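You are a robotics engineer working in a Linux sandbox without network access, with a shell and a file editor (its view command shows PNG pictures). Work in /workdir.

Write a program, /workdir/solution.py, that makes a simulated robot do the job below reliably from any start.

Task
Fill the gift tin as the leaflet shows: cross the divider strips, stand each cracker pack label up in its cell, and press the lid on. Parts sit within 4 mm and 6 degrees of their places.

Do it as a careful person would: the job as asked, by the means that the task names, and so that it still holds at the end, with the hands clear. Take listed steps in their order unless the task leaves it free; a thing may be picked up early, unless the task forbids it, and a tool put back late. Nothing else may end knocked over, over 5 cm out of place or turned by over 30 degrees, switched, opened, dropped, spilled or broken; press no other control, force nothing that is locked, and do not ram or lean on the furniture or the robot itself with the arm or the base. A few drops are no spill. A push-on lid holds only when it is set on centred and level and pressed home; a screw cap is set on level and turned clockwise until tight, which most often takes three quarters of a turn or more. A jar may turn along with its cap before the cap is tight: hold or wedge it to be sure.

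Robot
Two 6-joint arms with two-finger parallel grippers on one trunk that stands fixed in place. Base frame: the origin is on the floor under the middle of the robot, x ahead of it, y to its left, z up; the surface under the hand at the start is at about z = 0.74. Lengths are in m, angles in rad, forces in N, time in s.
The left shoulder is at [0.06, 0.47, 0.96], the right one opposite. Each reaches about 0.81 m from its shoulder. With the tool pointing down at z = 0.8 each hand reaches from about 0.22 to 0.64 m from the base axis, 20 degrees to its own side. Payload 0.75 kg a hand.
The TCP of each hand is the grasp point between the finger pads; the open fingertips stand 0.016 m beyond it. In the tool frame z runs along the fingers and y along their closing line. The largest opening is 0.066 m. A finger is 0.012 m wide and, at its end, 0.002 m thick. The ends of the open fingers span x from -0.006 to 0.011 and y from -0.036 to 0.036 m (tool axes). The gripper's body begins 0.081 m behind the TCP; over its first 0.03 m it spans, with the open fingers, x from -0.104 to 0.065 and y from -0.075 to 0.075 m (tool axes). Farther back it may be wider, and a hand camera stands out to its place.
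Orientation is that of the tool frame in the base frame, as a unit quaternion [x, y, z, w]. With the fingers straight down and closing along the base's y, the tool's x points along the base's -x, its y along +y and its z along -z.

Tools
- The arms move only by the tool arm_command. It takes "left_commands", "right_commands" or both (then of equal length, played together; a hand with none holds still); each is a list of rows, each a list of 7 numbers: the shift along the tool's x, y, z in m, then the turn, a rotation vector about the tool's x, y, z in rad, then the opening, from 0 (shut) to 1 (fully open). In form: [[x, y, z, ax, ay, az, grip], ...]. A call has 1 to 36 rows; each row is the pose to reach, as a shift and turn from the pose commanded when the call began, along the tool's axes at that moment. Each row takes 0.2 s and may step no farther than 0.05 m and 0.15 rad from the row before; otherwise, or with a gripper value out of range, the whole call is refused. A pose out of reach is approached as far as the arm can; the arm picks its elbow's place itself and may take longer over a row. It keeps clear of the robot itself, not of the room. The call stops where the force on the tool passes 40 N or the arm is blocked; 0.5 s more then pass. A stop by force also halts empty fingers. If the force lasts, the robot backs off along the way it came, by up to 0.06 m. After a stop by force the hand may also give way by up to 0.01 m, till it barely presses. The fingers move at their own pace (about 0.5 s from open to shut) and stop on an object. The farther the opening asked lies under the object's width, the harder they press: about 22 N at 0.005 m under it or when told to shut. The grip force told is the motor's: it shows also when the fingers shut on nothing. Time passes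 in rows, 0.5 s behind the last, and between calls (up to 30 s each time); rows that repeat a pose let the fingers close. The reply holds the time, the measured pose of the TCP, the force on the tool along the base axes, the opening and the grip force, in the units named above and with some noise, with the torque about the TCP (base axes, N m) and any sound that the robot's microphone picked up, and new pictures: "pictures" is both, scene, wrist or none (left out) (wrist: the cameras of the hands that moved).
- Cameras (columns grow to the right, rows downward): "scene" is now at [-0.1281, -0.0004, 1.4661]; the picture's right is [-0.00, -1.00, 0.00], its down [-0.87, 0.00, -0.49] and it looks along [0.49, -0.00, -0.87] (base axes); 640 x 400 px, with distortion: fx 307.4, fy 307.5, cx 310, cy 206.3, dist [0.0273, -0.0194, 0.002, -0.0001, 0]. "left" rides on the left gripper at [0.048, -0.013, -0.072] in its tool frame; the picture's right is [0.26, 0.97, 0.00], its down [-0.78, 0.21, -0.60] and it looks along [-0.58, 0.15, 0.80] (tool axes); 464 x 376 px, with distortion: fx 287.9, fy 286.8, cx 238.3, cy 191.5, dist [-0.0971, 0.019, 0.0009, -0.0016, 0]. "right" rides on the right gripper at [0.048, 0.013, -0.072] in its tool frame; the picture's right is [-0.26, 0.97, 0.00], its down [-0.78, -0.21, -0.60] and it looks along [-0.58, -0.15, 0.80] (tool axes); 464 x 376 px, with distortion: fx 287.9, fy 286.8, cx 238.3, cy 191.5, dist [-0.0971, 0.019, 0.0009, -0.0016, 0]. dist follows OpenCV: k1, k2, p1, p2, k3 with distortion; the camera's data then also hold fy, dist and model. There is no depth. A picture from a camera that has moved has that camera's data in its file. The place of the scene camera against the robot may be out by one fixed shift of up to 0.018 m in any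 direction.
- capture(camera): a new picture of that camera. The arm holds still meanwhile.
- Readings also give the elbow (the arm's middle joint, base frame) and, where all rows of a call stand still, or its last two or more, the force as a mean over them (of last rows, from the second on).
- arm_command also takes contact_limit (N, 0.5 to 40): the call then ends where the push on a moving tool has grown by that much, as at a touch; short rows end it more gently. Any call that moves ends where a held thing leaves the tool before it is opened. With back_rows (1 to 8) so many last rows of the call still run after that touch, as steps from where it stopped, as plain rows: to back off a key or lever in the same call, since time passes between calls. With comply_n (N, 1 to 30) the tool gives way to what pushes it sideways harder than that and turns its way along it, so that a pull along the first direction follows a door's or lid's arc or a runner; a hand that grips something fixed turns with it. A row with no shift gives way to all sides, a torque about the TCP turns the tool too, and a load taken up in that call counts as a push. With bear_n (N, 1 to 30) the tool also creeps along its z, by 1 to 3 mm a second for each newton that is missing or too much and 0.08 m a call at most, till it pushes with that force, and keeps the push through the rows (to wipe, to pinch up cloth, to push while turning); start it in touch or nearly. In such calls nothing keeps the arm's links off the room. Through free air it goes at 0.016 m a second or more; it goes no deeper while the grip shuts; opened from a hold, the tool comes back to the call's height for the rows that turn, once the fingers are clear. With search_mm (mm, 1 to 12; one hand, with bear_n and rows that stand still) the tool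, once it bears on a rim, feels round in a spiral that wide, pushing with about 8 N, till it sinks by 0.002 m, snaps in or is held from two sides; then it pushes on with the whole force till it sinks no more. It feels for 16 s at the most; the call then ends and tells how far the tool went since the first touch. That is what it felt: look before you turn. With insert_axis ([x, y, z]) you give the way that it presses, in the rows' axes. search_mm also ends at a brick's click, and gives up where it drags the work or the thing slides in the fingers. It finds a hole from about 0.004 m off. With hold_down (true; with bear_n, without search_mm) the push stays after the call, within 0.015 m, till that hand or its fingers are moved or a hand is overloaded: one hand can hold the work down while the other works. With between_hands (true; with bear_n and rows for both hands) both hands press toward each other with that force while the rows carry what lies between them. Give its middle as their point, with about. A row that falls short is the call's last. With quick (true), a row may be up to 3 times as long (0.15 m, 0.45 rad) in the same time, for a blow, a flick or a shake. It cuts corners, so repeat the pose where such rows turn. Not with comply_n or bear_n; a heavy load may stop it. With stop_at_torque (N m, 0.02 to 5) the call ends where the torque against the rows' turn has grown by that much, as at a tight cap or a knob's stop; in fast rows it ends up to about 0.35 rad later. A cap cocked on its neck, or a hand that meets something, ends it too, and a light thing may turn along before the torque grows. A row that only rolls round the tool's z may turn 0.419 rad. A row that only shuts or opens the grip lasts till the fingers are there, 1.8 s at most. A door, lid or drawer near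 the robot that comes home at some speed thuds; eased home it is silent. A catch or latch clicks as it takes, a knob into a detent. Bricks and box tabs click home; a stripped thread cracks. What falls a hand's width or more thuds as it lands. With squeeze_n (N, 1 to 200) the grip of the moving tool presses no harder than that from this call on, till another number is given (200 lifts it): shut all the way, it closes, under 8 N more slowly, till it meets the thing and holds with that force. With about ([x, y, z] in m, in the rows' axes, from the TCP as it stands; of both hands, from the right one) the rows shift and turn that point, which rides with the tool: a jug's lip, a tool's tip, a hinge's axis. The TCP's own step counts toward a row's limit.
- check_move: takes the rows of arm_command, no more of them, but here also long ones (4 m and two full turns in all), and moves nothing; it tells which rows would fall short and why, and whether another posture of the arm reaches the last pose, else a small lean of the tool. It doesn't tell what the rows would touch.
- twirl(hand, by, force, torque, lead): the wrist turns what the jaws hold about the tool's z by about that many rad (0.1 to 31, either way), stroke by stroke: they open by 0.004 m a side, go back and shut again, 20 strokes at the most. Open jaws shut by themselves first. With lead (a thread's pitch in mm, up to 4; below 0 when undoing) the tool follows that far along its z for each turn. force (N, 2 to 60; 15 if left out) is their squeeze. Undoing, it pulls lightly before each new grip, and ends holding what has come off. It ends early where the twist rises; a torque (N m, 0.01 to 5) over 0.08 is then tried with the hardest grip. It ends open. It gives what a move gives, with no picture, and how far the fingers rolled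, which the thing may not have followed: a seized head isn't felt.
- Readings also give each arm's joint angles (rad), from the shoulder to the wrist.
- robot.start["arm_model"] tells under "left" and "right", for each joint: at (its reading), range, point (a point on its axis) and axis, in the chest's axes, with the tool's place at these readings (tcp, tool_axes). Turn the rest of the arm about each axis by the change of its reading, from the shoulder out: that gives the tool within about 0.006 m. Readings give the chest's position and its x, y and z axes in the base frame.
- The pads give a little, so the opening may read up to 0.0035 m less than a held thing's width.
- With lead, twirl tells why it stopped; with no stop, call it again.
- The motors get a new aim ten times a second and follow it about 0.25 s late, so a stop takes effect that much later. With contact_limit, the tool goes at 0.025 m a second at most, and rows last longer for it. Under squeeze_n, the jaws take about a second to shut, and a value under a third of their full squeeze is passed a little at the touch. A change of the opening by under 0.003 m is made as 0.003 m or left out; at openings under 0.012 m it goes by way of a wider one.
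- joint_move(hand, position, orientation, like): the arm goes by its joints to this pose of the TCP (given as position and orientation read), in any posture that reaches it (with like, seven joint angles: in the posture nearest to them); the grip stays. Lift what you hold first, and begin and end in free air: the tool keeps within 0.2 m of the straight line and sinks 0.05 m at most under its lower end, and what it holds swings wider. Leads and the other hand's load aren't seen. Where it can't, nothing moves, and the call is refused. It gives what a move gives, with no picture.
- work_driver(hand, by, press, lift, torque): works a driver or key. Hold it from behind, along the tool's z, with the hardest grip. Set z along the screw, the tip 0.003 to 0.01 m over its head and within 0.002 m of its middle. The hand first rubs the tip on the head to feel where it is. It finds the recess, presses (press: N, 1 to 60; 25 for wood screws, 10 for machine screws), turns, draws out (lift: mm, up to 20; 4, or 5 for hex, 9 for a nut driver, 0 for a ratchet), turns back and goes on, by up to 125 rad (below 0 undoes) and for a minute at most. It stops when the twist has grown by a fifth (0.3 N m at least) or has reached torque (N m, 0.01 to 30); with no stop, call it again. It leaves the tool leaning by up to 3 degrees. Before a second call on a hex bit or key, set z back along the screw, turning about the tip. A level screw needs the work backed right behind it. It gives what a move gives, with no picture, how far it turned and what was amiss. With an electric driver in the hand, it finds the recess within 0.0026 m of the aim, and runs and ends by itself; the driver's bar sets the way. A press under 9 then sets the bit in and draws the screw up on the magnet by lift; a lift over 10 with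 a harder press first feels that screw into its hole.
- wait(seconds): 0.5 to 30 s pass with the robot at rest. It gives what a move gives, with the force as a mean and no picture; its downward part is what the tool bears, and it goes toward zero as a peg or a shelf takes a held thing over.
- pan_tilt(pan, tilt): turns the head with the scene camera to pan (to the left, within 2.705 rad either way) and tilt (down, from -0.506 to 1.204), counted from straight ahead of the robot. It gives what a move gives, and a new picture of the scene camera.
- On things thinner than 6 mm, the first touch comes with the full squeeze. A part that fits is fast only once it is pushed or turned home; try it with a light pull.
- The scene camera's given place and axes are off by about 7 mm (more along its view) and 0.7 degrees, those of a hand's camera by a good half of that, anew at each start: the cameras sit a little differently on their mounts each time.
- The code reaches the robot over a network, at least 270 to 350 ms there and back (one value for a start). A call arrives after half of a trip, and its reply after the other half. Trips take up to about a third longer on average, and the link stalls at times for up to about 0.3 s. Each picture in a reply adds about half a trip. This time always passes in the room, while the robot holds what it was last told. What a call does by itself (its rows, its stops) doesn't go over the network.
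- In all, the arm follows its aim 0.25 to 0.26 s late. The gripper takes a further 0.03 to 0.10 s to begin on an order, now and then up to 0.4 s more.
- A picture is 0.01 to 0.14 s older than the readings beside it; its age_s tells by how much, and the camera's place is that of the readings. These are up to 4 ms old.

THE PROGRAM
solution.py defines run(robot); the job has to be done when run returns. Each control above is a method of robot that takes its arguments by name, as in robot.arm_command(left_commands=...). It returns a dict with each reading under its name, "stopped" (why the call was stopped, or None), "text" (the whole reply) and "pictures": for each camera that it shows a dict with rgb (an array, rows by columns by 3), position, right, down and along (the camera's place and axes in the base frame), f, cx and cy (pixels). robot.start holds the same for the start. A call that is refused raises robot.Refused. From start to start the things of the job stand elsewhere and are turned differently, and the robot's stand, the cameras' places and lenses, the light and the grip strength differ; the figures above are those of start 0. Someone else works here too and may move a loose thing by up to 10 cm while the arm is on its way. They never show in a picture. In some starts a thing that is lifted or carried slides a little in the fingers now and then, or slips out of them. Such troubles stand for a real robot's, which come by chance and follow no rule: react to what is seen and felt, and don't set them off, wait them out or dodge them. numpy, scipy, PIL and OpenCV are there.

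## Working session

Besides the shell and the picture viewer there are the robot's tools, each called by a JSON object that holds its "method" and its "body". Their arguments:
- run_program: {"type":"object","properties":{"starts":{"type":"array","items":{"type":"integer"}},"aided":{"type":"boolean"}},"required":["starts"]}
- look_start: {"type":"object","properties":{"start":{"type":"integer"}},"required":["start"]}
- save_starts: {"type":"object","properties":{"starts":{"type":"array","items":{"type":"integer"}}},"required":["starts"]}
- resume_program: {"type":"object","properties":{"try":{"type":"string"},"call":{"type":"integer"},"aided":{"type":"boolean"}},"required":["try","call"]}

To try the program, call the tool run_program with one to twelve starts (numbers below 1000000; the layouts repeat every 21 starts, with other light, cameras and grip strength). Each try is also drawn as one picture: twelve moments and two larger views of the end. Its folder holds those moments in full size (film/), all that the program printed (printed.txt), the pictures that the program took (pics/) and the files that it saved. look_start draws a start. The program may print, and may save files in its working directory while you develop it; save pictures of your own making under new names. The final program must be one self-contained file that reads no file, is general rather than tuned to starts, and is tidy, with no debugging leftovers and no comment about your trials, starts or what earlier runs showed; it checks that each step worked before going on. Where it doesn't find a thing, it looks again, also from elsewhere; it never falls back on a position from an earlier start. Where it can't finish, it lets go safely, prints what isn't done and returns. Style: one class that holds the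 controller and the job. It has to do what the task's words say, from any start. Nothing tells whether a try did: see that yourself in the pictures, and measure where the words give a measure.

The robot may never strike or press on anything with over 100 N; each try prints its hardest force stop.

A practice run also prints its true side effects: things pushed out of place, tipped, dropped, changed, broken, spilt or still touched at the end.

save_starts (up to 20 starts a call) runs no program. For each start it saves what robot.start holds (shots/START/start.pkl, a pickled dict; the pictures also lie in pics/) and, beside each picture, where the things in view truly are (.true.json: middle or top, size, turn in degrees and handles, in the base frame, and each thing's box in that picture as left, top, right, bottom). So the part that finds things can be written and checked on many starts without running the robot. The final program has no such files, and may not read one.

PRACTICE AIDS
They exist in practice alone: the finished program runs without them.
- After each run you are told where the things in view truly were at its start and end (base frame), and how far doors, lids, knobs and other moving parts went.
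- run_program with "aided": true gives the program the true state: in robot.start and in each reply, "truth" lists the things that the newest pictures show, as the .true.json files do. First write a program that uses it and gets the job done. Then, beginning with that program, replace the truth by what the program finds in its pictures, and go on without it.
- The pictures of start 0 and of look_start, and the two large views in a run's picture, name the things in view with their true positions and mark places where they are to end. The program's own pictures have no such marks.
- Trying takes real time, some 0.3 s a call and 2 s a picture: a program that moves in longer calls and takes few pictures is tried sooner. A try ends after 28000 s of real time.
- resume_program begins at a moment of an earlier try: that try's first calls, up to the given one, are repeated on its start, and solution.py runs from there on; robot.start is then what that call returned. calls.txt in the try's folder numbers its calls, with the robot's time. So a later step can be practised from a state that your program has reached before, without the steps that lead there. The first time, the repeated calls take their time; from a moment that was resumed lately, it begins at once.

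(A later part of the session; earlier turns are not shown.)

```bash
cd /workdir && cat src/d_core.py
```

```text
# Where each unknown lies in the calibration filter's state.
SLOTS = {"left": slice(0, 15), "right": slice(15, 30), "scene": slice(30, 36),
         "tin": slice(36, 40), "rack": slice(40, 44), "lid": slice(44, 48), "pack": slice(48, 52)}
CLEAR_HEIGHT, PLATE_EDGE, PLATE_TOP, SEALER_EDGE = 0.82, 0.172, 0.833, 0.58
BLOCK_HALF, RACK_HALF = 0.045, np.array([STRIP_HALF, 0.062])
PACK_GRIP_DEPTH, PACK_LIFT, PACK_RELEASE, PACK_SQUEEZE = 0.006, 0.078, 0.0535, 12
STRIP_LIFT, LID_CARRY = 0.072, 0.895


class GiftTinJob:
    """Controls both arms and the cameras, and does the job with them."""

    def __init__(self, robot):
        self.robot = robot
        self.reading = robot.start
        self.aim = {}
        self.opening = {hand: WIDEST for hand in HANDS}
        lag = np.array([[0, 0, 2.2, 0], [0, -2.9, 3.5, 1.6], [0, -2.3, 3, 1], [0, -7, 2.5, 1],
                        [0, -4, 3, 1], [0, 0, 3, 0]]) / 1000
        doubt = np.array([[0.5, 0, 1, 0], [2, 0.4, 2, 0.3], [1, 0.4, 1.5, 0.2], [1, 2, 1, 1],
                          [1, 2, 1, 1], [1, 0, 1, 0]]) / 1000
        self.lag = {hand: lag.copy() for hand in HANDS}
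        self.lag_spread = {hand: np.array([np.diag(row ** 2) for row in doubt]) for hand in HANDS}
        self.mount = {hand: camera_mount(hand) for hand in HANDS}
        self.mount_fits = {hand: [] for hand in HANDS}
        arm = [0.025, 0.012, 0.012, 0.04, 0.035, 0.035] + [0.004] * 6 + [0.003] * 3
        self.state = np.zeros(52)
        self.spread = np.diag(np.array(arm + arm + [0.012] * 6 + [0.001] * 16) ** 2)
        self.load = {hand: None for hand in HANDS}
        self.scene = None
        self.block = None
        self.packs = []
        self.racked = list(range(4))
        self.slots_up = {}
        self.seated = 0
        self.filled = {}
        self.covered = False
        self.closed = False

    # The arms.

    def joints(self, hand):
        """The joint angles as read, refined by the finer reading of the tool's position."""
        q = np.delete(self.reading[hand + "_joint angles"], 2)
        slopes = jacobian(hand, q)[:3]
        miss = self.reading[hand + "_position"] - links(hand, q)[0][:3, 3]
        return q + slopes.T @ np.linalg.solve(slopes @ slopes.T + 0.04 * np.eye(3), miss)

    def arm_base(self, hand, state):
        return shift(SHOULDER[hand]) @ twist(state[SLOTS[hand]][6:12]) @ shift(-SHOULDER[hand])

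    def tool(self, hand, q=None, state=None):
        """Where the tool truly is at joint readings q, as far as the calibration tells."""
        state = self.state if state is None else state
        q = self.joints(hand) if q is None else q
        return self.arm_base(hand, state) @ links(hand, q + state[SLOTS[hand]][:6])[0]

    def solve(self, hand, pose, near=None, margin=0.0):
        """The joint readings at which the tool truly is at `pose`, or None."""
        q = joints_for(hand, inv(self.arm_base(hand, self.state)) @ pose, near)
        q = None if q is None else q - self.state[SLOTS[hand]][:6]
        return q if within_limits(q, margin) else None

    def lag_terms(self, hand, q, heading):
        torques = weight_torques(hand, q)
        return np.column_stack([np.ones(6), torques, heading, heading * np.abs(torques)])

    def lead(self, hand, q, heading):
        """The command that brings the soft joints to q against their weight and friction."""
        return q + (self.lag[hand] * self.lag_terms(hand, q, heading)).sum(1)

    def learn_lag(self, hand, aim, heading):
        q = self.joints(hand)
        noises = np.array([1.2, 1.5, 3, 3, 3, 3]) / 1000
        for joint, terms in enumerate(self.lag_terms(hand, q, heading)):
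            miss = aim[joint] - q[joint] - self.lag[hand][joint] @ terms
            if abs(heading[joint]) == 1 and abs(miss) < 0.015:
                spread = self.lag_spread[hand][joint] + np.diag([0.0003, 0, 0.0003, 0]) ** 2
                gain = spread @ terms / (terms @ spread @ terms + noises[joint] ** 2)
                self.lag[hand][joint] += gain * miss
                self.lag_spread[hand][joint] = spread - np.outer(gain, terms @ spread)

    def jump(self, hand, q):
        """Goes to q by the robot's own joint move, after which the commanded pose is known exactly."""
        aim = self.lead(hand, q, np.zeros(6))
        pose = links(hand, aim)[0]
        self.reading = self.robot.joint_move(
            hand=hand, position=pose[:3, 3].tolist(), like=np.insert(aim, 2, 0).tolist(),
            orientation=Rotation.from_matrix(pose[:3, :3]).as_quat().tolist())
        self.aim[hand] = aim

    def send(self, hand, aims, **options):
        """Commands these joint angles one after the other; tells whether all of them were run."""
        steps = [self.aim[hand]]
        for aim in aims:
            step = untwist(inv(links(hand, steps[-1])[0]) @ links(hand, aim)[0])
            count = int(max(norm(step[:3]) / 0.04, norm(step[3:]) / 0.12)) + 1
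            steps += list(np.linspace(steps[-1], aim, count + 1)[1:])
        steps = steps[1:]
        while steps:
            origin, rows = inv(links(hand, self.aim[hand])[0]), []
            while steps and len(rows) < 36 and (not rows or norm(rows[-1][3:6]) < 1.9):
                self.aim[hand] = steps.pop(0)
                rows.append([*untwist(origin @ links(hand, self.aim[hand])[0]).tolist(), self.opening[hand] / WIDEST])
            self.reading = self.robot.arm_command(**{hand + "_commands": rows}, **options)
            if self.reading["stopped"] or "out of reach" in self.reading["text"]:
                self.aim[hand] = self.joints(hand)
                return False
        return True

    def follow(self, hand, path, free=True, **options):
        """Takes the joints along `path`, leading each by its friction, and leaves them at rest."""
        path = np.vstack([self.joints(hand), path])
        headings = np.clip(np.gradient(path, axis=0) * len(path) / 0.002, -1, 1)
        aims = [self.lead(hand, q, heading) for q, heading in zip(path, headings)]
        done = self.send(hand, aims + [aims[-1]] * 2 + [self.lead(hand, path[-1], np.zeros(6))], **options)
        if done and free:
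            self.learn_lag(hand, aims[-1], headings[-1])
        return done

    def route(self, hand, poses, near=None, margin=0.0):
        """The joint readings that take the tool through these poses, or None where the arm can't follow."""
        path = []
        for pose in poses:
            near = self.solve(hand, pose, near, margin)
            if near is None or (path and np.abs(near - path[-1]).max() > 0.8):
                return None
            path.append(near)

    def settle(self, hand, pose, tolerance, free):
        """Corrects the tool's pose until it lies within `tolerance` of `pose`."""
        for _ in range(4):
            miss = untwist(inv(pose) @ self.tool(hand))
            if norm(miss[:2]) < tolerance and abs(miss[2]) < 1.5 * tolerance and norm(miss[3:]) < 14 * tolerance:
                break
            self.glide(hand, pose, free=free)

    def glide(self, hand, pose, step=0.012, tolerance=None, free=True):
        """Moves the tool in a straight line to `pose`, by `step` a row."""
        start = self.tool(hand)
        change = untwist(inv(start) @ pose)
        shares = eased(max(norm(change[:3]), 0.2 * norm(change[3:])) / step)
        path = self.route(hand, between(start, pose, shares), self.joints(hand))
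        require(path is not None, f"the {hand} arm can't reach along its way")
        require(self.follow(hand, path, free), f"the {hand} arm was stopped")
        if tolerance:
            self.settle(hand, pose, tolerance, free)

    def body(self, hand):
        """Points on the hand and on what it holds, in the tool frame."""
        load, points = self.load[hand], hand_points(WIDEST)
        return np.vstack([points, carry(load.pose, SHAPES[load.kind])]) if load else points

    def altitude(self, pose, body):
        """How far the body at `pose` stays above the height that clears all things on the table."""
        points = carry(pose, body)
        beside = (points[:, 0] < PLATE_EDGE + 0.01) | (points[:, 1] > SEALER_EDGE)
        return (points[:, 2] - CLEAR_HEIGHT - 0.03 * beside).min()

    def swing(self, hand, q):
        """Goes to q along a straight line of the joints, arched so that the hand and its load stay high."""
        require(q is not None, f"the {hand} arm can't reach its goal")
        lift = np.eye(6)[1]
        if self.joints(hand)[4] * q[4] < 0:
            self.swing(hand, self.joints(hand) - 0.3 * lift)
            self.jump(hand, q - 0.35 * lift)
        start, body = self.joints(hand), self.body(hand)
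        span = np.abs(q - start)
        if span.max() < 0.02:
            return
        shares = eased(max(span[3:].max() / 0.11, span[:3].max() / 0.06))
        least = min(0.01, *(self.altitude(self.tool(hand, end), body) for end in (start, q))) - 0.002
        for arch in np.arange(0, 0.7, 0.04):
            path = start + np.outer(shares, q - start) - arch * np.outer(np.sin(np.pi * shares), lift)
            if min(self.altitude(self.tool(hand, step), body) for step in path) >= least:
                break
        require(self.follow(hand, path), f"the {hand} arm was stopped")

    def squeeze(self, hand, opening, force=200):
        self.opening[hand] = opening
        self.send(hand, [self.aim[hand]] * (3 if force == 200 else 7), squeeze_n=force)
        return self.reading[hand + "_opening"]

    def parking(self, hand):
        return joints_for(hand, frame(axes(-Z, Y), [0.3, -0.47 * SIDE[hand], 1.05]))

    def park(self, hand):
        self.swing(hand, self.parking(hand))

    # The cameras and their calibration.

    def picture(self, camera):
        self.reading = {**self.reading, **self.robot.capture(camera=camera)}
        return self.view(camera, self.reading)

    def view(self, camera, reading):
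        view = view_of(reading["pictures"][camera])
        view.camera = camera
        if camera in HANDS:
            view.q, opening = self.joints(camera), reading[camera + "_opening"]
            if opening > WIDEST - 0.002 and len(self.mount_fits[camera]) < 5:
                self.calibrate_mount(view, opening)
            view.hidden = finger_wedges(self.mount[camera], opening)
        for hand in set(HANDS) - {camera}:
            parts = [carry(inv(self.camera(view)) @ self.tool(hand), part) for part in hand_parts(reading[hand + "_opening"])]
            view.hidden += [shadow(part) for part in parts if part[:, 2].min() > 0.03]
        return view

    def behind_load(self, view, hand):
        """The view without what the hand's load hides."""
        load = self.load[hand]
        points = carry(inv(self.camera(view)) @ self.tool(hand) @ load.pose, SHAPES[load.kind])
        return Record(**{**vars(view), "hidden": view.hidden + [shadow(points)]})

    def calibrate_mount(self, view, opening):
        """Finds how the camera sits on the gripper from the outline of the fingers."""
        built = camera_mount(view.camera)
        spread = adjoint(built) @ scatter(0.004, 0.005) @ adjoint(built).T
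        fit = fit_model(view, inv(built), lambda eye: finger_edges(opening), spread)
        if fit and fit.share > 0.7:
            fits = self.mount_fits[view.camera]
            fits.append((fit.merit, untwist(inv(fit.pose @ built))))
            self.mount[view.camera] = built @ twist(max(fits, key=lambda entry: entry[0])[1])

    def camera(self, view, state=None):
        state = self.state if state is None else state
        errors = state[SLOTS[view.camera]]
        if view.camera == "scene":
            return view.stated @ twist(errors)
        return self.tool(view.camera, view.q, state) @ frame(turn(errors[12:])) @ self.mount[view.camera]

    def place(self, thing, state=None):
        values = (self.state if state is None else state)[SLOTS[thing]]
        return upright(values[:3], values[3])

    def loosen(self, thing, position, yaw, pose=None):
        """Tells the filter that the thing may have moved by so much, or that it now lies about at `pose`."""
        slot = SLOTS[thing]
        if pose is not None:
            self.state[slot] = [*pose[:3, 3], yaw_of(pose)]
            self.spread[slot, :] = self.spread[:, slot] = 0
        self.spread[slot, slot] += np.diag([position, position, 0 if pose is None else 0.0004, yaw]) ** 2

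    def expected(self, view, thing, state):
        """The thing's pose as the camera should see it, and how that depends on the filter's state."""
        pose = inv(self.camera(view, state)) @ self.place(thing, state)
        slopes = np.zeros((6, len(state)))
        for index in np.r_[SLOTS[view.camera], SLOTS[thing]]:
            other = state + 1e-5 * np.eye(len(state))[index]
            slopes[:, index] = untwist(inv(self.camera(view, other) @ pose) @ self.place(thing, other)) / 1e-5
        return pose, slopes

    def see(self, view, thing, model, share=0.6, rough=None):
        """Fits the thing's edges in the picture and corrects its place and the calibration by that.

        With `rough`, the thing is sought anew about that pose, as this view has it.
        """
        guess, slopes = self.expected(view, thing, self.state)
        if rough is not None:
            guess = inv(self.camera(view)) @ rough
        lever = adjoint(inv(guess))
        play = lever @ scatter(0.0004, 0.002) @ lever.T
        spread = 1.5 * slopes @ self.spread @ slopes.T + 2 * play + scatter([0.003, 0.003, 0.0005], [0.002, 0.002, 0.02])
        fit = fit_model(view, guess, model, spread if rough is None else scatter(0.007, [0.015, 0.015, 0.06]))
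        if fit is None or fit.share < share or fit.hits.sum() < 20:
            return None
        if rough is not None:
            self.loosen(thing, 0.1, 0.1, rough)
            guess, slopes = self.expected(view, thing, self.state)
        noise = inv(fit.information / 6 + 10 * np.eye(6)) + play
        miss = untwist(inv(guess) @ fit.pose)
        if miss @ np.linalg.solve(slopes @ self.spread @ slopes.T + noise, miss) > 20:
            self.loosen(thing, 0.01, 0.05)
        state = self.state
        for _ in range(3):
            guess, slopes = self.expected(view, thing, state)
            gain = self.spread @ slopes.T @ inv(slopes @ self.spread @ slopes.T + noise)
            state = self.state + gain @ (untwist(inv(guess) @ fit.pose) + slopes @ (state - self.state))
        self.state, self.spread = state, self.spread - gain @ slopes @ self.spread
        self.spread = (self.spread + self.spread.T) / 2
        return fit

    def see_load(self, view, hand, model, spread, share=0.6):
        """Fits the hand's load in the picture and corrects how it lies in the hand."""
        to_camera = inv(self.camera(view)) @ self.tool(hand)
        fit = fit_model(view, to_camera @ self.load[hand].pose, model, spread)
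        if fit is None or fit.share < share or fit.hits.sum() < 20:
            return None
        self.load[hand].pose = inv(to_camera) @ fit.pose
        return fit

    def viewpoint(self, hand, target, toward, distance, roll=None, avoid=()):
        """Joint angles at which the hand's camera looks at `target` from about the direction `toward`."""
        now, choices = self.joints(hand), []
        offset = inv(self.mount[hand] @ frame(turn(X, 0.1)))
        for azimuth in np.arange(0, 2 * np.pi, np.pi / 8):
            for slant in (0.05, 0.3, 0.5, 0.7, 0.9, 1.05):
                side = turn(Z, azimuth) @ turn(Y, slant) @ Z
                for reach in distance * np.array([1, 1.25, 1.6]):
                    cost = 3 * norm(side - unit(toward)) + 2 * (reach / distance - 1)
                    choices += [(cost, side, reach)]
        best = (np.inf, None)
        for cost, side, reach in sorted(choices, key=lambda choice: choice[0]):
            if cost > best[0]:
                break
            for spin in np.arange(0, 2 * np.pi, np.pi / 8):
                pose = frame(axes(-side, turn(Z, spin) @ Y), target + side * reach) @ offset
                q = self.solve(hand, pose, margin=0.06)
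                if q is None or q[4] < 0.25 or abs(q[3]) > 1.3 or pose[2, 2] > -0.35:
                    continue
                body = carry(pose, hand_points(WIDEST))
                if self.altitude(pose, hand_points(WIDEST)) < 0.035 or (
                        len(avoid) and norm(body[:, None] - avoid, axis=2).min() < 0.05):
                    continue
                total = cost + 0.3 * abs(q[3]) + 0.25 * abs(q[5] - (now[5] if roll is None else roll))
                best = min(best, (total, q), key=lambda entry: entry[0])
        return best[1]
```

```bash
cd /workdir && cat src/e_plan.py
```

```text
    # Planning.

    def pack_tops(self, tin, but=None):
        loose = [pack.top for pack in self.packs if pack is not but]
        return loose + [self.cell_top(cell, tin) for cell in self.filled]

    def cell_top(self, cell, tin):
        return carry(tin, [cell[0] * CELL, cell[1] * CELL, TIN_FLOOR + PACK_HEIGHT])

    def headroom(self, poses, opening, margin, tin=None, tops=(), rack=True, lid=True):
        """How far the hand at these poses stays above all within `margin` of it; with no opening, but for its fingers."""
        hand = hand_points(opening) if opening else np.vstack(hand_parts(0)[1:])
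        points = np.vstack([carry(pose, hand) for pose in poses])
        margin = np.tile(margin + 0.012 * (hand[:, 2] < -0.06), len(poses))

        def gap(pose, half):
            return (np.abs(carry(inv(pose), points)[:, :2]) - half).max(1)

        zones = [(points[:, 0] - PLATE_EDGE, PLATE_TOP - TABLE), (SEALER_EDGE - points[:, 1], 0.1),
                 (0.33 - points[:, 1], 0.026), (gap(self.block, BLOCK_HALF), 0.06)]
        zones += [(norm(points[:, :2] - top[:2], axis=1) - PACK_RADIUS, top[2] - TABLE) for top in tops]
        if rack:
            zones.append((gap(self.place("rack"), RACK_HALF), RACK_TOP if self.racked else 0.02))
        if lid:
            zones.append((gap(self.place("lid"), LID_HALF), TIN_HEIGHT))
        if tin is not None:
            zones.append((np.maximum(gap(tin, TIN_OUTER), -gap(tin, TIN_INNER)), TIN_HEIGHT))
        return (points[:, 2] - TABLE - np.max([(gaps < margin) * height for gaps, height in zones], 0)).min()

    def strip_pose(self, strip):
        return self.place("rack") @ shift([0, (1.5 - strip) * RACK_PITCH, RACK_TOP])

    def plan_seat(self, held, seat, tin):
        """Which way round the right hand best sets a strip, held at `held`, into its seat."""
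        plans = []
        for half_turn in QUARTERS[::2]:
            pose = tin @ SEATS[seat] @ half_turn @ inv(held)
            path = self.route("right", [raised(pose, STRIP_LIFT), pose])
            if path is not None and path[:, 4].min() > 0 and self.headroom([pose], 0.014, 0.003, tin) > 0.004:
                plans.append(Record(cost=strain(path) + 0.02 * abs(path[0, 5]), seat=SEATS[seat] @ half_turn))
        return min(plans, key=lambda plan: plan.cost, default=None)

    def plan_strip(self, strip, seat, tin):
        """How the right hand holds a strip so that it reaches both the rack and the seat."""
        best = None
        choices = product((0, 0.012, -0.012, 0.047, -0.047), np.arange(-6, 7) * 0.1, (0, np.pi))
        for offset, lean, heading in sorted(choices, key=lambda choice: 8 * abs(choice[0]) + abs(choice[1])):
            cost = 8 * abs(offset) + abs(lean)
            if best and cost > best.cost:
                break
            hold = pinch(upright([offset, 0, -0.007], heading), lean)
            pose = self.strip_pose(strip) @ hold
            path = self.route("right", [hover(pose), pose, raised(pose, 0.08)])
            ending = path is not None and path[:, 4].min() > 0 and self.plan_seat(inv(hold), seat, tin)
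            if ending and self.headroom([pose], 0.024, 0.004, tin, self.pack_tops(tin), rack=False) > 0.004:
                cost += strain(path) + ending.cost + 0.02 * abs(path[0, 5])
                if not best or cost < best.cost:
                    best = Record(cost=cost, hold=hold)
        return best

    def pack_grips(self, top, hands, tin, tops, steepest=1.0):
        """The ways to take a pack whose top is at `top`, easiest first."""
        for lean in sorted(np.arange(-9, 10) * 0.11, key=lambda lean: abs(lean) + 0.3 * max(0, lean - 0.3)):
            grips = []
            for hand, heading in product(hands if abs(lean) <= steepest else (), np.arange(24) * np.pi / 12):
                hold = pinch(shift(-PACK_GRIP_DEPTH * Z), lean)
                pose = upright(top, heading) @ hold
                if norm(pose[:3, 3] - HAND * pose[:3, 2] - SHOULDER[hand]) > UPPER_ARM + FOREARM:
                    continue
                path = self.route(hand, [hover(pose), pose, raised(pose, PACK_LIFT)], margin=0.05)
                if path is None or path[:, 4].min() < 0.2:
                    continue
                margin = next((m for m in (0.014, 0.006) if self.headroom([pose], WIDEST, m, tin, tops) > 0.005), None)
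                if margin:
                    cost = abs(lean) + strain(path) + 0.03 * abs(path[0, 5]) + 0.2 * (margin < 0.01)
                    grips.append(Record(cost=cost, hand=hand, heading=heading, hold=hold, lean=lean))
            for hand in hands:
                yield from sorted((grip for grip in grips if grip.hand == hand), key=lambda grip: grip.cost)[:1]

    def plan_drop(self, hand, held, top, tin, tops):
        """How the hand stands a pack, held at `held`, with its top at `top`, and from how high it lets go."""
        plans = []
        for heading in yaw_of(tin) + np.arange(16) * np.pi / 8:
            pose = upright(top, heading) @ inv(held)
            path = self.route(hand, [raised(pose, PACK_LIFT), pose], margin=0.04)
            if path is not None and path[:, 4].min() > 0.2:
                height = max(0.001, 0.0015 - self.headroom([pose], PACK_RELEASE, 0.002, tin, tops))
                cost = 40 * height + strain(path) + 0.03 * abs(path[0, 5])
                if height < 0.018:
                    plans.append(Record(cost=cost, heading=heading, height=height))
        return min(plans, key=lambda plan: plan.cost, default=None)

    def plan_pack(self, top, cells, hands, tin, tops):
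        """The best grip with which a pack goes straight from `top` into one of these cells."""
        best = None
        for grip in self.pack_grips(top, hands, tin, tops, steepest=0.6):
            if best and abs(grip.lean) > best.cost:
                break
            for cell in cells if grip.lean < 0.4 else ():
                drop = self.plan_drop(grip.hand, inv(grip.hold), self.cell_top(cell, tin), tin, tops)
                if drop and (not best or grip.cost + 0.3 * drop.cost < best.cost):
                    best = Record(cost=grip.cost + 0.3 * drop.cost, grip=grip, cell=cell)
        return best

    def bare_table(self, spot):
        """Whether the last picture from the head shows nothing but the table around this spot."""
        grid = level_grid(spot, 0.04, 0.008, TABLE)
        colours = sample(tints(self.scene), project(self.scene, carry(inv(self.camera(self.scene)), grid)))
        return shade_shares(colours)[..., 0].mean() > 0.93

    def plan_aside(self, pack, hands, way):
        """A grip and a free spot, off the tin's `way`, from which the pack is easy to put into the tin later."""
        tops = self.pack_tops(way[0], but=pack)
        spots = level_grid((0.4, 0), (0.15, 0.48), 0.03, pack.top[2]).reshape(-1, 3)
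        room = np.min([(np.abs(carry(inv(pose), spots)[:, :2]) - half).max(1) for pose, half in
                       [(pose, TIN_OUTER) for pose in way] + [(self.place("rack"), RACK_HALF), (self.place("lid"), LID_HALF)]]
                      + [norm(spots[:, :2] - top[:2], axis=1) - PACK_RADIUS for top in tops + [pack.top]], 0)
        costs = norm(spots[:, :2] - [0.3, 0.3], axis=1) - 2 * np.minimum(room, 0.075)
        spots = [spot for spot in spots[np.argsort(costs)][room[np.argsort(costs)] > 0.05] if self.bare_table(spot)]
        for grip in self.pack_grips(pack.top, hands, way[0], tops):
            for spot in spots:
                drop = self.plan_drop(grip.hand, inv(grip.hold), spot, way[0], tops)
                if drop and drop.height < 0.002 and self.plan_pack(spot, self.open_cells(pack.flavour), HANDS, way[-1], tops):
                    return Record(grip=grip, spot=spot)
        return None

    def in_the_way(self, poses, opening, but=None):
        """The loose packs that the hand would touch at these poses."""
        return [pack for pack in self.packs if pack is not but and self.headroom(poses, opening, 0.008, None, [pack.top]) < 0.004]

    def plan_cover(self, held, near, tin):
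        """From which side the right hand, coming from the joint angles `near`, hooks the lid held at `held` over the tin."""
        plans, start = [], self.tool("right", near)
        for quarter, slope in product(range(4), (0.12, 0.18)):
            end = tin @ lid_hooked(quarter, slope) @ inv(held)
            away = shift(0.025 * (tin @ QUARTERS[quarter])[:3, 0]) @ end
            poses = between(start, raised(end, LID_CARRY - end[2, 3]), np.linspace(0, 1, 12)) + [end, away, raised(away, 0.08)]
            path = self.route("right", poses, near, 0.03)
            if path is not None and np.abs(path[:, 4]).min() > 0.2 and self.headroom([end, away], 0, 0.002, tin, lid=False) > 0.004:
                cost = strain(path) + 0.1 * np.abs(path[0] - path[-1]).sum() + 4 * (slope - 0.12)
                plans.append(Record(cost=cost, quarter=quarter, slope=slope))
        return min(plans, key=lambda plan: plan.cost, default=None)

    def plan_lid(self, tin):
        """By which edge, and with which bend of the wrist, the right hand takes the lid to the tin."""
        plans = []
        for quarter, slant, flip, pitch, roll in product(QUARTERS, (0, 0.3, -0.3, 0.6, -0.6), (1, -1), (0.3, 0.45), (0, np.pi)):
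            hold = quarter @ lid_hold(slant, flip, pitch)
            pose = self.place("lid") @ hold
            away = shift(-0.03 * pose[:3, 2]) @ pose
            path = self.route("right", [raised(away, 0.08), away, pose, raised(pose, LID_CARRY - pose[2, 3])], roll * np.eye(6)[3], 0.03)
            if path is None or np.abs(path[:, 4]).min() < 0.2 or self.headroom([pose, away], 0, 0.002, tin) < 0.002:
                continue
            held = inv(lid_hold(slant, flip, 0))
            ending = self.plan_cover(held, path[-1], tin)
            if ending:
                cost = strain(path) + ending.cost + 0.4 * abs(slant) + 0.1 * (path[0, 4] < 0) + 2 * (pitch - 0.3)
                plans.append(Record(cost=cost, hold=hold, held=held, near=path[0]))
        return min(plans, key=lambda plan: plan.cost, default=None)

    def awkwardness(self, tin, stages, limit):
        """How hard these stages of the job would be with the tin standing there; infinite beyond `limit`."""
        worst = 0
        for strip, seat in product(self.racked[:1] if "strips" in stages else (), reversed(range(self.seated, 4))):
            plan = self.plan_strip(strip, seat, tin)
            worst = max(worst, plan.cost if plan else np.inf)
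            if worst > limit:
                return np.inf
        holds = [inv(pinch(shift(-PACK_GRIP_DEPTH * Z), lean)) for lean in (0.11, 0.22)]
        for cell in (cell for flavour in CELLS for cell in self.open_cells(flavour) if "packs" in stages):
            if not any(self.plan_drop("left", held, self.cell_top(cell, tin), tin, []) for held in holds):
                return np.inf
        return worst if "lid" not in stages or self.plan_lid(tin) else np.inf

    def tin_room(self, tin):
        """The gap between the tin at this pose and the rack, the lid or the robot's plate."""
        rim = carry(tin, TIN_OUTLINE)
        gaps = [(np.abs(carry(inv(self.place(thing)), rim)[:, :2]) - half).max(1).min()
                for thing, half in (("rack", RACK_HALF), ("lid", LID_HALF))]
        return min(*gaps, rim[:, 0].min() - PLATE_EDGE)

    def plan_drag(self, way, hands):
        """By which wall a hand draws the tin along `way`, and which packs have to go first."""
        plans = []
        offsets, depth = ((CELL / 2, -CELL / 2), 0.002) if self.filled else ((0, 0.05, -0.05), 0.011)
        for hand, quarter, offset, lean, heading in product(hands, QUARTERS, offsets, np.arange(-3, 4) * 0.18, (1, -1)):
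            hold = quarter @ pinch(upright([TIN_OUTER - 0.001, offset, TIN_HEIGHT - depth], heading * np.pi / 2), lean)
            poses = [tin @ hold for tin in way]
            path = self.route(hand, [hover(poses[0])] + poses + [hover(poses[-1])], margin=0.05)
            if path is not None and path[:, 4].min() > 0.2 and self.headroom(poses, 0.024, 0.006) > 0.005:
                swept = [pack for pack in self.packs if min(
                    norm(np.maximum(np.abs(carry(inv(tin), pack.top)[:2]) - TIN_OUTER, 0)) for tin in way[1:]) < PACK_RADIUS + 0.014]
                swept += [pack for pack in self.in_the_way(poses, 0.024) if not any(pack is other for other in swept)]
                plans.append(Record(cost=abs(lean) + 3 * abs(offset) + strain(path) + len(swept), hand=hand, hold=hold, blocking=swept))
        return min(plans, key=lambda plan: plan.cost, default=None)

    def plan_way(self, stages):
        """Poses along which the tin comes to a spot that suits these stages of the job."""
        def remoteness(spot):
            return norm(np.subtract(spot, (0.3, 0.01, 0)) * [3, 3, 0.5])

        tin, best = self.place("tin"), Record(cost=1.8, way=None)
        least = min(0.012, self.tin_room(tin) - 0.002)
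        spots = product(np.arange(0.28, 0.36, 0.015), np.arange(-0.05, 0.14, 0.015), np.arange(-2, 4) * 0.14)
        for spot in sorted(spots, key=remoteness):
            goal = upright([*spot[:2], TABLE], spot[2])
            cost = remoteness(spot) + 15 * max(0, 0.025 - self.tin_room(goal))
            if cost > best.cost - 0.15 or self.tin_room(goal) < 0.013:
                continue
            shares = np.linspace(0, 1, 13)
            ways = ([shift(bulge * np.sin(np.pi * share) * Y) @ pose for pose, share in zip(between(tin, goal, shares), shares)]
                    for bulge in (0, 0.03, 0.06, -0.03))
            way = next((way for way in ways if min(map(self.tin_room, way)) >= least), None)
            cost += self.awkwardness(goal, stages, best.cost - cost) if way else np.inf
            if cost < best.cost:
                best = Record(cost=cost, way=way)
        return best.way

    def open_cells(self, flavour):
        return [cell for cell in CELLS[flavour] if cell not in self.filled]
```

```bash
cd /workdir && cat src/f_job.py; cat dev/spy.py dev/e9.py; cat mk.sh
```

```text
    # Looking.

    def tin_model(self):
        return lambda eye: tin_edges(eye, floor=not self.seated)

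    def rack_model(self):
        return lambda eye: rack_edges(eye, self.racked)

    def other_hand(self, hand):
        other = HANDS[hand == "left"]
        return carry(self.tool(other), self.body(other))

    def go_look(self, hand, target, toward, distance, roll=None):
        self.swing(hand, self.viewpoint(hand, target, toward, distance, roll, self.other_hand(hand)))
        return self.picture(hand)

    def views_of(self, hand, target, distance):
        """Pictures of `target` by this hand's camera: from where it is, then from other sides."""
        yield self.picture(hand)
        back = unit((SHOULDER[hand] - target) * [1, 1, 0])
        for side in (0.7, -0.7):
            yield self.go_look(hand, target, Z + 0.5 * back + side * np.cross(Z, back), distance)

    def study_tin(self, hand, count):
        """Looks at the tin with the wrist turned either way, which calibrates the arm where it will work."""
        middle = carry(self.place("tin"), 0.03 * Z)
        back, seen = unit((SHOULDER[hand] - middle) * [1, 1, 0]), 0
        for slant, roll in ((0.2, 1.2), (0.8, -1.2), (0.5, 0), (0, -0.6)):
            seen += bool(self.see(self.go_look(hand, middle, Z + slant * back, 0.23, roll), "tin", self.tin_model()))
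            if seen == count:
                return
        require(False, "the tin isn't where it was")

    def spot(self, thing, model):
        """Finds the thing in the picture from the head, where it was or anywhere on the table."""
        view = self.scene
        return any(self.see(view, thing, model, 0.5, rough) for rough in outlines(view, self.camera(view), thing))

    def spot_packs(self):
        """Finds the packs that stand on the table in the picture from the head; tells whether all are there."""
        found = find_packs(self.scene, self.camera(self.scene), BENCH_MIDDLE, BENCH_HALF, TABLE + PACK_HEIGHT)
        found = [pack for pack in found if np.abs(carry(inv(self.place("tin")), pack.top)[:2]).max() > TIN_OUTER]
        held = [load.flavour for load in self.load.values() if load and load.kind == "pack"]
        wanted = {flavour: len(self.open_cells(flavour)) - held.count(flavour) for flavour in CELLS}
        self.packs = [pack for flavour, count in wanted.items() for pack in [p for p in found if p.flavour == flavour][:count]]
        return len(self.packs) == sum(wanted.values())

    def look_over(self):
        """Finds all things from the head, with both arms out of its way."""
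        for hand in HANDS:
            self.park(hand)
        self.scene = self.picture("scene")
        require(self.spot("tin", self.tin_model()), "the tin can't be seen")
        require(not self.racked or self.spot("rack", self.rack_model()), "the rack can't be seen")
        require(self.spot("lid", lid_edges), "the lid can't be seen")
        self.block = self.place("lid")
        self.spot_packs()

    def sight_pack(self, view, flavour, top):
        """Where the top of the pack that stands near `top` is, or None."""
        found = [pack for pack in find_packs(view, self.camera(view), top, 0.025, top[2]) if pack.flavour == flavour]
        if found and self.see(view, "pack", pack_edges(flavour), rough=upright(found[0].top, 0)):
            return np.r_[self.place("pack")[:2, 3], top[2]]
        return None

    # The steps of the job.

    def grasp(self, hand, least, most, force=200):
        require(least < self.squeeze(hand, 0, force) < most, f"the {hand} hand missed its grip")

    def take_pack(self, pack, grip):
        hand = grip.hand
        self.park(HANDS[hand == "left"])
        self.opening[hand] = WIDEST
        self.swing(hand, self.solve(hand, hover(upright(pack.top, grip.heading) @ grip.hold)))
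        sightings = (self.sight_pack(view, pack.flavour, pack.top) for view in self.views_of(hand, pack.top, 0.17))
        top = next((top for top in sightings if top is not None), None)
        require(top is not None, f"a {pack.flavour} pack isn't where it was")
        pack.top, pose = top, upright(top, grip.heading) @ grip.hold
        self.swing(hand, self.solve(hand, hover(pose)))
        self.glide(hand, raised(pose, 0.022), tolerance=0.002)
        self.glide(hand, pose, 0.006, 0.0013)
        self.grasp(hand, 0.044, 0.052, PACK_SQUEEZE)
        held = inv(self.tool(hand)) @ upright(top, grip.heading)
        held[1, 3] = 0
        self.load[hand] = Record(kind="pack", pose=held, flavour=pack.flavour)
        self.packs = [other for other in self.packs if other is not pack]
        self.glide(hand, raised(pose, PACK_LIFT))

    def check_pack(self, hand):
        """Looks how the pack lies in the hand; gives the picture."""
        view = self.picture(hand)
        model = pack_edges(self.load[hand].flavour)
        require(self.see_load(view, hand, model, scatter([0.004, 0.0007, 0.004], [0.01, 0.08, 0.001])),
                "the pack in the hand can't be seen")
        return view

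    def let_go(self, hand, opening):
        """Opens the fingers a little and draws them up clear before they open all the way."""
        self.squeeze(hand, opening)
        self.load[hand] = None
        start = self.tool(hand)
        self.glide(hand, raised(start, 0.035), 0.007)
        self.opening[hand] = WIDEST
        self.glide(hand, hover(start))

    def set_aside(self, pack, way):
        """Stands the pack where it is off the tin's way and easy to take later, first clearing what hinders that."""
        hands = [hand for hand in HANDS if not self.load[hand]]
        plan = self.plan_aside(pack, hands, way)
        if plan is None:
            grip = next(self.pack_grips(pack.top, hands, way[0], []), None)
            require(grip, f"a {pack.flavour} pack is out of reach")
            hindering = self.in_the_way([upright(pack.top, grip.heading) @ grip.hold], WIDEST, but=pack)
            plans = ((other, self.plan_aside(other, hands, way)) for other in hindering)
            pack, plan = next(((other, plan) for other, plan in plans if plan), (pack, None))
            require(plan, f"a {pack.flavour} pack can't be taken")
        self.take_pack(pack, plan.grip)
        self.stand_pack(plan.grip.hand, plan.spot)

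    def stand_pack(self, hand, spot):
        load, tin = self.load[hand], self.place("tin")
        drop = self.plan_drop(hand, load.pose, spot, tin, self.pack_tops(tin))
        require(drop, "the pack can't be stood on the table")
        pose = upright(spot, drop.heading) @ inv(load.pose)
        self.swing(hand, self.solve(hand, raised(pose, PACK_LIFT)))
        self.glide(hand, raised(pose, 0.015))
        self.glide(hand, pose, 0.004, free=False)
        self.let_go(hand, 0.058)
        self.packs.append(Record(flavour=load.flavour, top=spot))

    def bring_tin(self, stages):
        """Sees to it that the tin stands where the first of these stages, and if it can the later ones, can be done."""
        if self.awkwardness(self.place("tin"), stages[:1], 1.3) < np.inf:
            return
        way = self.plan_way(stages) or self.plan_way(stages[:1])
        require(way, "there is no spot for the tin within reach")
        for _ in range(12):
            drag = self.plan_drag(way, [hand for hand in HANDS if not self.load[hand]])
            require(drag, "the tin is out of reach")
            if not drag.blocking:
                return self.drag_tin(drag, way)
            self.set_aside(min(drag.blocking, key=lambda pack: pack.top[0]), way)
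        require(False, "the tin's way can't be cleared")

    def drag_tin(self, drag, way):
        hand = drag.hand
        self.park(HANDS[hand == "left"])
        self.study_tin(hand, 1)
        pose = self.place("tin") @ drag.hold
        require(norm((pose - way[0] @ drag.hold)[:3, 3]) < 0.01, "the tin isn't where it was")
        self.opening[hand] = 0.016 if self.filled else 0.024
        self.swing(hand, self.solve(hand, hover(pose)))
        self.glide(hand, raised(pose, 0.025), tolerance=0.002)
        self.glide(hand, pose, 0.006, 0.0015)
        self.grasp(hand, 0.0005, 0.006)
        fine = [step for start, end in zip(way, way[1:]) for step in between(start, end, (0.5, 1))]
        path = self.route(hand, [raised(tin @ drag.hold, 0.002) for tin in fine], self.joints(hand))
        require(path is not None and self.follow(hand, path, free=False), "the tin couldn't be drawn near")
        self.glide(hand, way[-1] @ drag.hold, 0.003, free=False)
        tin = self.tool(hand) @ inv(drag.hold)
        self.loosen("tin", 0.005, 0.05, upright([*tin[:2, 3], TABLE], yaw_of(tin)))
        self.let_go(hand, 0.016)
        for hand in sorted(HANDS, key=lambda other: other != drag.hand):
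            if not self.load[hand]:
                self.study_tin(hand, 2)
                self.park(hand)

    def read_slots(self, view):
        """Tells the strips with their slots up by the gaps in their top edges."""
        white, gaps = whiteness(view), {}
        for strip in self.racked:
            to_camera, depths = inv(self.camera(view)) @ self.strip_pose(strip), []
            for middle in (-CELL / 2, CELL / 2):
                line = carry(to_camera, np.outer(middle + np.arange(-0.012, 0.0121, 0.0005), X) - 0.0007 * Z)
                if in_sight(view, line).all():
                    shade = sample(white.rgb, project(view, line))[:, 0]
                    depths.append(1 - shade[14:-14].min() / np.median(shade))
            gaps[strip] = np.mean(depths) if depths else np.nan
        order = sorted(gaps, key=gaps.get, reverse=True)
        self.gaps = gaps
        if np.isnan(list(gaps.values())).any() or gaps[order[1]] < 2 * gaps[order[2]]:
            return False
        self.slots_up = {strip: strip in order[:2] for strip in order}
        return True

    def take_strip(self):
        hand, tin = "right", self.place("tin")
        if not self.slots_up:
            middle = carry(self.place("rack"), RACK_TOP * Z)
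            self.swing(hand, self.viewpoint(hand, middle, Z, 0.2, None, self.other_hand(hand)))
            require(any(self.see(view, "rack", self.rack_model()) and self.read_slots(view)
                        for view in self.views_of(hand, middle, 0.2)), "the strips can't be told apart")
        plans = [(strip, self.plan_strip(strip, self.seated, tin)) for strip in self.racked if self.slots_up[strip] == (self.seated < 2)]
        strip, plan = next(((strip, plan) for strip, plan in plans if plan), (None, None))
        require(plan, "the next strip is out of reach")
        self.opening[hand] = WIDEST
        self.swing(hand, self.solve(hand, hover(self.strip_pose(strip) @ plan.hold)))
        views = self.views_of(hand, self.strip_pose(strip)[:3, 3], 0.2)
        require(any(self.see(view, "rack", self.rack_model()) for view in views), "the rack isn't where it was")
        pose = self.strip_pose(strip) @ plan.hold
        self.swing(hand, self.solve(hand, hover(pose)))
        self.opening[hand] = 0.024
        self.glide(hand, raised(pose, 0.025), tolerance=0.0015)
        self.glide(hand, pose, 0.005, 0.001)
        self.grasp(hand, 0.0005, 0.005)
        held = inv(self.tool(hand)) @ self.strip_pose(strip)
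        held[1, 3] = 0
        self.load[hand] = Record(kind="strip", pose=held)
        self.racked.remove(strip)
        self.loosen("rack", 0.002, 0.01)
        self.glide(hand, raised(pose, 0.02), 0.005)
        self.glide(hand, raised(pose, 0.08))

    def watch_tin(self):
        """A slanting picture of the tin from the left hand, which keeps clear of the right one."""
        return self.go_look("left", carry(self.place("tin"), 0.06 * Z), [-0.4, 0.7, 1], 0.27)

    def set_strip(self):
        hand = "right"
        if not self.load[hand]:
            self.take_strip()
        load = self.load[hand]
        plan = self.plan_seat(load.pose, self.seated, self.place("tin"))
        require(plan, "the strip's seat is out of reach")

        def seated(height):
            return raised(self.place("tin") @ plan.seat @ inv(load.pose), height)

        self.swing(hand, self.solve(hand, seated(STRIP_LIFT)))
        require(self.see(self.behind_load(self.picture(hand), hand), "tin", self.tin_model(), 0.5), "the tin isn't where it was")
        view = self.watch_tin()
        require(self.see(self.behind_load(view, hand), "tin", self.tin_model(), 0.5), "the tin isn't where it was")
        require(self.see_load(whiteness(view), hand, strip_edges, scatter([0.005, 0.0003, 0.005], [0.005, 0.06, 0.003]), 0.5),
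                "the strip in the hand can't be seen")
        self.glide(hand, seated(0.067), 0.005, 0.0008)
        self.glide(hand, seated(0.04), 0.004, 0.0008, free=False)
        for height in (0.02, -0.001):
            self.glide(hand, seated(height), 0.003, free=False)
        self.let_go(hand, 0.014)
        self.loosen("tin", 0.002, 0.01)
        self.seated += 1
        self.park(hand)
        view = self.watch_tin()
        require(self.see(view, "tin", self.tin_model(), 0.5), "the tin isn't where it was")

    def set_pack(self, flavour):
        hand = next((hand for hand in HANDS if self.load[hand]), None)
        if hand is None:
            tin = self.place("tin")
            packs = [pack for pack in self.packs if pack.flavour == flavour]
            require(packs, f"no {flavour} pack can be seen")
            plans = [(pack, self.plan_pack(pack.top, self.open_cells(flavour), HANDS, tin, self.pack_tops(tin, but=pack))) for pack in packs]
            if not any(plan for _, plan in plans):
                return self.set_aside(min(packs, key=lambda pack: pack.top[0]), [tin])
            pack, plan = max(((pack, plan) for pack, plan in plans if plan), key=lambda entry: entry[1].cost)
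            self.take_pack(pack, plan.grip)
            hand = plan.grip.hand
        self.lower_pack(hand)

    def lower_pack(self, hand):
        load = self.load[hand]

        def plan():
            tin = self.place("tin")
            drops = [(cell, self.plan_drop(hand, load.pose, self.cell_top(cell, tin), tin, self.pack_tops(tin)))
                     for cell in self.open_cells(load.flavour)]
            require(any(drop for _, drop in drops), "the pack's cell is out of reach")
            return min(((cell, drop) for cell, drop in drops if drop), key=lambda entry: entry[1].cost)

        def standing(height):
            return raised(upright(self.cell_top(cell, self.place("tin")), drop.heading) @ inv(load.pose), height)

        cell, drop = plan()
        self.swing(hand, self.solve(hand, standing(PACK_LIFT)))
        view = self.check_pack(hand)
        require(self.see(self.behind_load(view, hand), "tin", self.tin_model(), 0.5), "the tin isn't where it was")
        self.glide(hand, standing(0.064), 0.008, 0.0012)
        self.glide(hand, standing(0.039), 0.007, 0.001)
        self.glide(hand, standing(drop.height), 0.005, free=False)
        require(self.tool(hand)[2, 3] < standing(drop.height + 0.005)[2, 3], "the pack didn't go into its cell")
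        self.let_go(hand, PACK_RELEASE)
        self.filled[cell] = load.flavour
        self.loosen("tin", 0.001, 0.005)
        self.picture(hand)

    def take_lid(self):
        hand = "right"
        self.opening[hand] = WIDEST
        middle = self.place("lid")[:3, 3]
        self.swing(hand, self.viewpoint(hand, middle, [-0.2, 0, 1], 0.25, 0))
        require(any(self.see(view, "lid", lid_edges) for view in self.views_of(hand, middle, 0.25)), "the lid isn't where it was")
        plan = self.plan_lid(self.place("tin"))
        require(plan, "the lid is out of reach")

        def holding(back=0.0):
            return self.place("lid") @ plan.hold @ shift(-back * Z)

        self.swing(hand, self.solve(hand, raised(holding(0.03), 0.08), plan.near))
        require(self.see(self.picture(hand), "lid", lid_edges, 0.4), "the lid isn't where it was")
        self.block = self.place("lid")
        self.opening[hand] = 0.045
        self.glide(hand, holding(0.025), 0.008)
        self.glide(hand, holding(), 0.004, 0.001)
        self.grasp(hand, 0.013, 0.028)
        self.load[hand] = Record(kind="lid", pose=plan.held)
        self.glide(hand, raised(holding(), 0.03), 0.005)
        self.glide(hand, raised(holding(), LID_CARRY - holding()[2, 3]), 0.008)

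    def lay_lid(self):
        hand = "right"
        load = self.load[hand]
        require(self.see_load(self.picture("scene"), hand, lid_edges, scatter(0.006, [0.05, 0.05, 0.1])), "the lid in the hand can't be seen")
        plan = self.plan_cover(load.pose, self.joints(hand), self.place("tin"))
        require(plan, "the lid can't be brought over the tin")

        def hooked(overshoot, height):
            return self.place("tin") @ lid_hooked(plan.quarter, plan.slope, overshoot, height) @ inv(load.pose)

        view = self.watch_tin()
        require(self.see(view, "tin", self.tin_model(), 0.5), "the tin isn't where it was")
        self.glide(hand, hooked(0.004, LID_CARRY - hooked(0, 0)[2, 3]), 0.012)
        for spread in (scatter(0.005, [0.03, 0.03, 0.06]), scatter(0.002, 0.02)):
            require(self.see_load(self.picture("left"), hand, lid_edges, spread), "the lid in the hand can't be seen")
            self.glide(hand, hooked(0.004, 0.022), 0.005, 0.0007)
        self.glide(hand, hooked(0.004, 0.004), 0.002, free=False)
        self.glide(hand, hooked(0, 0.002), 0.002, free=False)
        self.picture("left")
        self.squeeze(hand, 0.026)
        self.load[hand] = None
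        away = shift(0.025 * (self.place("tin") @ QUARTERS[plan.quarter])[:3, 0]) @ self.tool(hand)
        self.glide(hand, raised(away, 0.002), 0.003, free=False)
        self.covered = True
        self.picture("left")
        self.glide(hand, raised(away, 0.08))
        self.park(hand)

    def get_ready(self):
        for hand in HANDS:
            self.view(hand, self.reading)
        for hand in HANDS:
            self.jump(hand, self.parking(hand))
        self.reading = self.robot.pan_tilt(pan=0, tilt=1.0)
        self.look_over()
        for hand in HANDS:
            self.study_tin(hand, 2)
            self.park(hand)
        self.spot_packs()


import pickle, traceback, sys, time
np.set_printoptions(linewidth=200,suppress=True,precision=1)
class Spy:
    def __init__(s,r):
        s.r=r; s.start=r.start; s.Refused=r.Refused; s.log=[dict(tag='start',o=r.start)]; s.job=None; s.truth={}; s.np=0; s.note(r.start); s.notes=[]
    def note(s,o):
        s.np+=len(o.get('pictures') or {})
        if o.get('truth'): s.truth=o['truth']
    def where(s):
        f=sys._getframe(2); names=[]
        while f:
            if isinstance(f.f_locals.get('self'),GiftTinJob) and f.f_code.co_name not in('send','follow','picture','views_of','<genexpr>','go_look','run','work','settle','wrapped'): names.append(f.f_code.co_name)
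            f=f.f_back
        return '/'.join(names[::-1][-3:])
    def __getattr__(s,n):
        def f(**k):
            o=getattr(s.r,n)(**k); j=s.job; s.note(o); tag=s.where()
            e=dict(tag=tag,call=n,o={**s.log[-1]['o'],'pictures':None,**o},k={a:(v if not a.endswith('commands') else v[-1]) for a,v in k.items()},aim=dict(j.aim),state=j.state.copy())
            if o.get('pictures'): e['job']=pickle.dumps({a:v for a,v in j.__dict__.items() if a not in('robot','reading','scene')})
            s.log.append(e)
            extra=[l[:160] for l in o['text'].split('\n') if 'sound' in l or 'heard' in l or 'reach' in l]
            if o.get('stopped') or extra: print('!!',len(s.log)-1,tag,(o['stopped'] or '')[:110],extra[:2])
            return o
        return f
def watch(name):
    plain=getattr(GiftTinJob,name)
    def wrapped(self,view,what,*a,**k):
        before=self.load[what].pose.copy() if name=='see_load' else None
        fit=plain(self,view,what,*a,**k); spy=self.robot
        spy.notes.append((len(spy.log)-1,spy.log[-1]['tag'],name,view.camera,what,fit,None if before is None else untwist(inv(before)@self.load[what].pose)))
        return fit
    setattr(GiftTinJob,name,wrapped)
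watch('see'); watch('see_load')
def run(robot):
    spy=Spy(robot); job=GiftTinJob(spy); spy.job=job
    try: experiment(job,spy)
    except Exception: print('\n'.join(l[:150] for l in traceback.format_exc().split('\n') if '^^' not in l and 'File' not in l)[-500:])
    finally:
        pickle.dump(spy.log,open('log.pkl','wb')); pickle.dump(spy.notes,open('notes.pkl','wb')); print('calls',len(spy.log),'pics',spy.np)
def truth(spy,name): return [t for t in spy.truth if name in t['name']]
STIFF=np.array([40,120,120,10,35,10.])
def experiment(job,spy):
    say=lambda *a: print(*a,[(t['centre'],t['yaw'],t['tilt']) for t in spy.truth if 'tin' in t['name']])
    job.get_ready(); job.racked=[]; job.bring_tin(['strips','packs','lid'][1:])
    job.racked=[0,1,2,3]; job.take_lid(); job.lay_lid(); say('laid')
    h='right'; job.opening[h]=0
    P=pinch(job.place('tin')@upright([0,0,TIN_HEIGHT+.008],1.),0); job.swing(h,job.solve(h,raised(P,.06))); job.glide(h,raised(P,.012),.005,.001); job.glide(h,raised(P,.002),.002,free=False)
    q=job.joints(h); J=jacobian(h,q)[:3]
    for n in (4,8,12,16,20,25,30):
        a=job.lead(h,q,np.zeros(6))+J.T@(-n*Z)/STIFF
        ok=job.send(h,list(np.linspace(job.aim[h],a,5)[1:])+[a]*3); job.picture('left'); say(n,(job.tool(h)-P)[:3,3]*1000,job.reading['right_force'])
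        if not ok: break
    job.glide(h,raised(P,.06)); job.park(h); job.picture('left'); say('end')
#!/bin/bash
# usage: mk.sh dev/eN.py  (experiment)  |  mk.sh (final)
cd /workdir
if [ -n "$1" ]; then cat src/[a-y]*.py dev/spy.py $1 > solution.py; else cat src/*.py > solution.py; fi
python3 -m py_compile solution.py && rm -rf __pycache__
```

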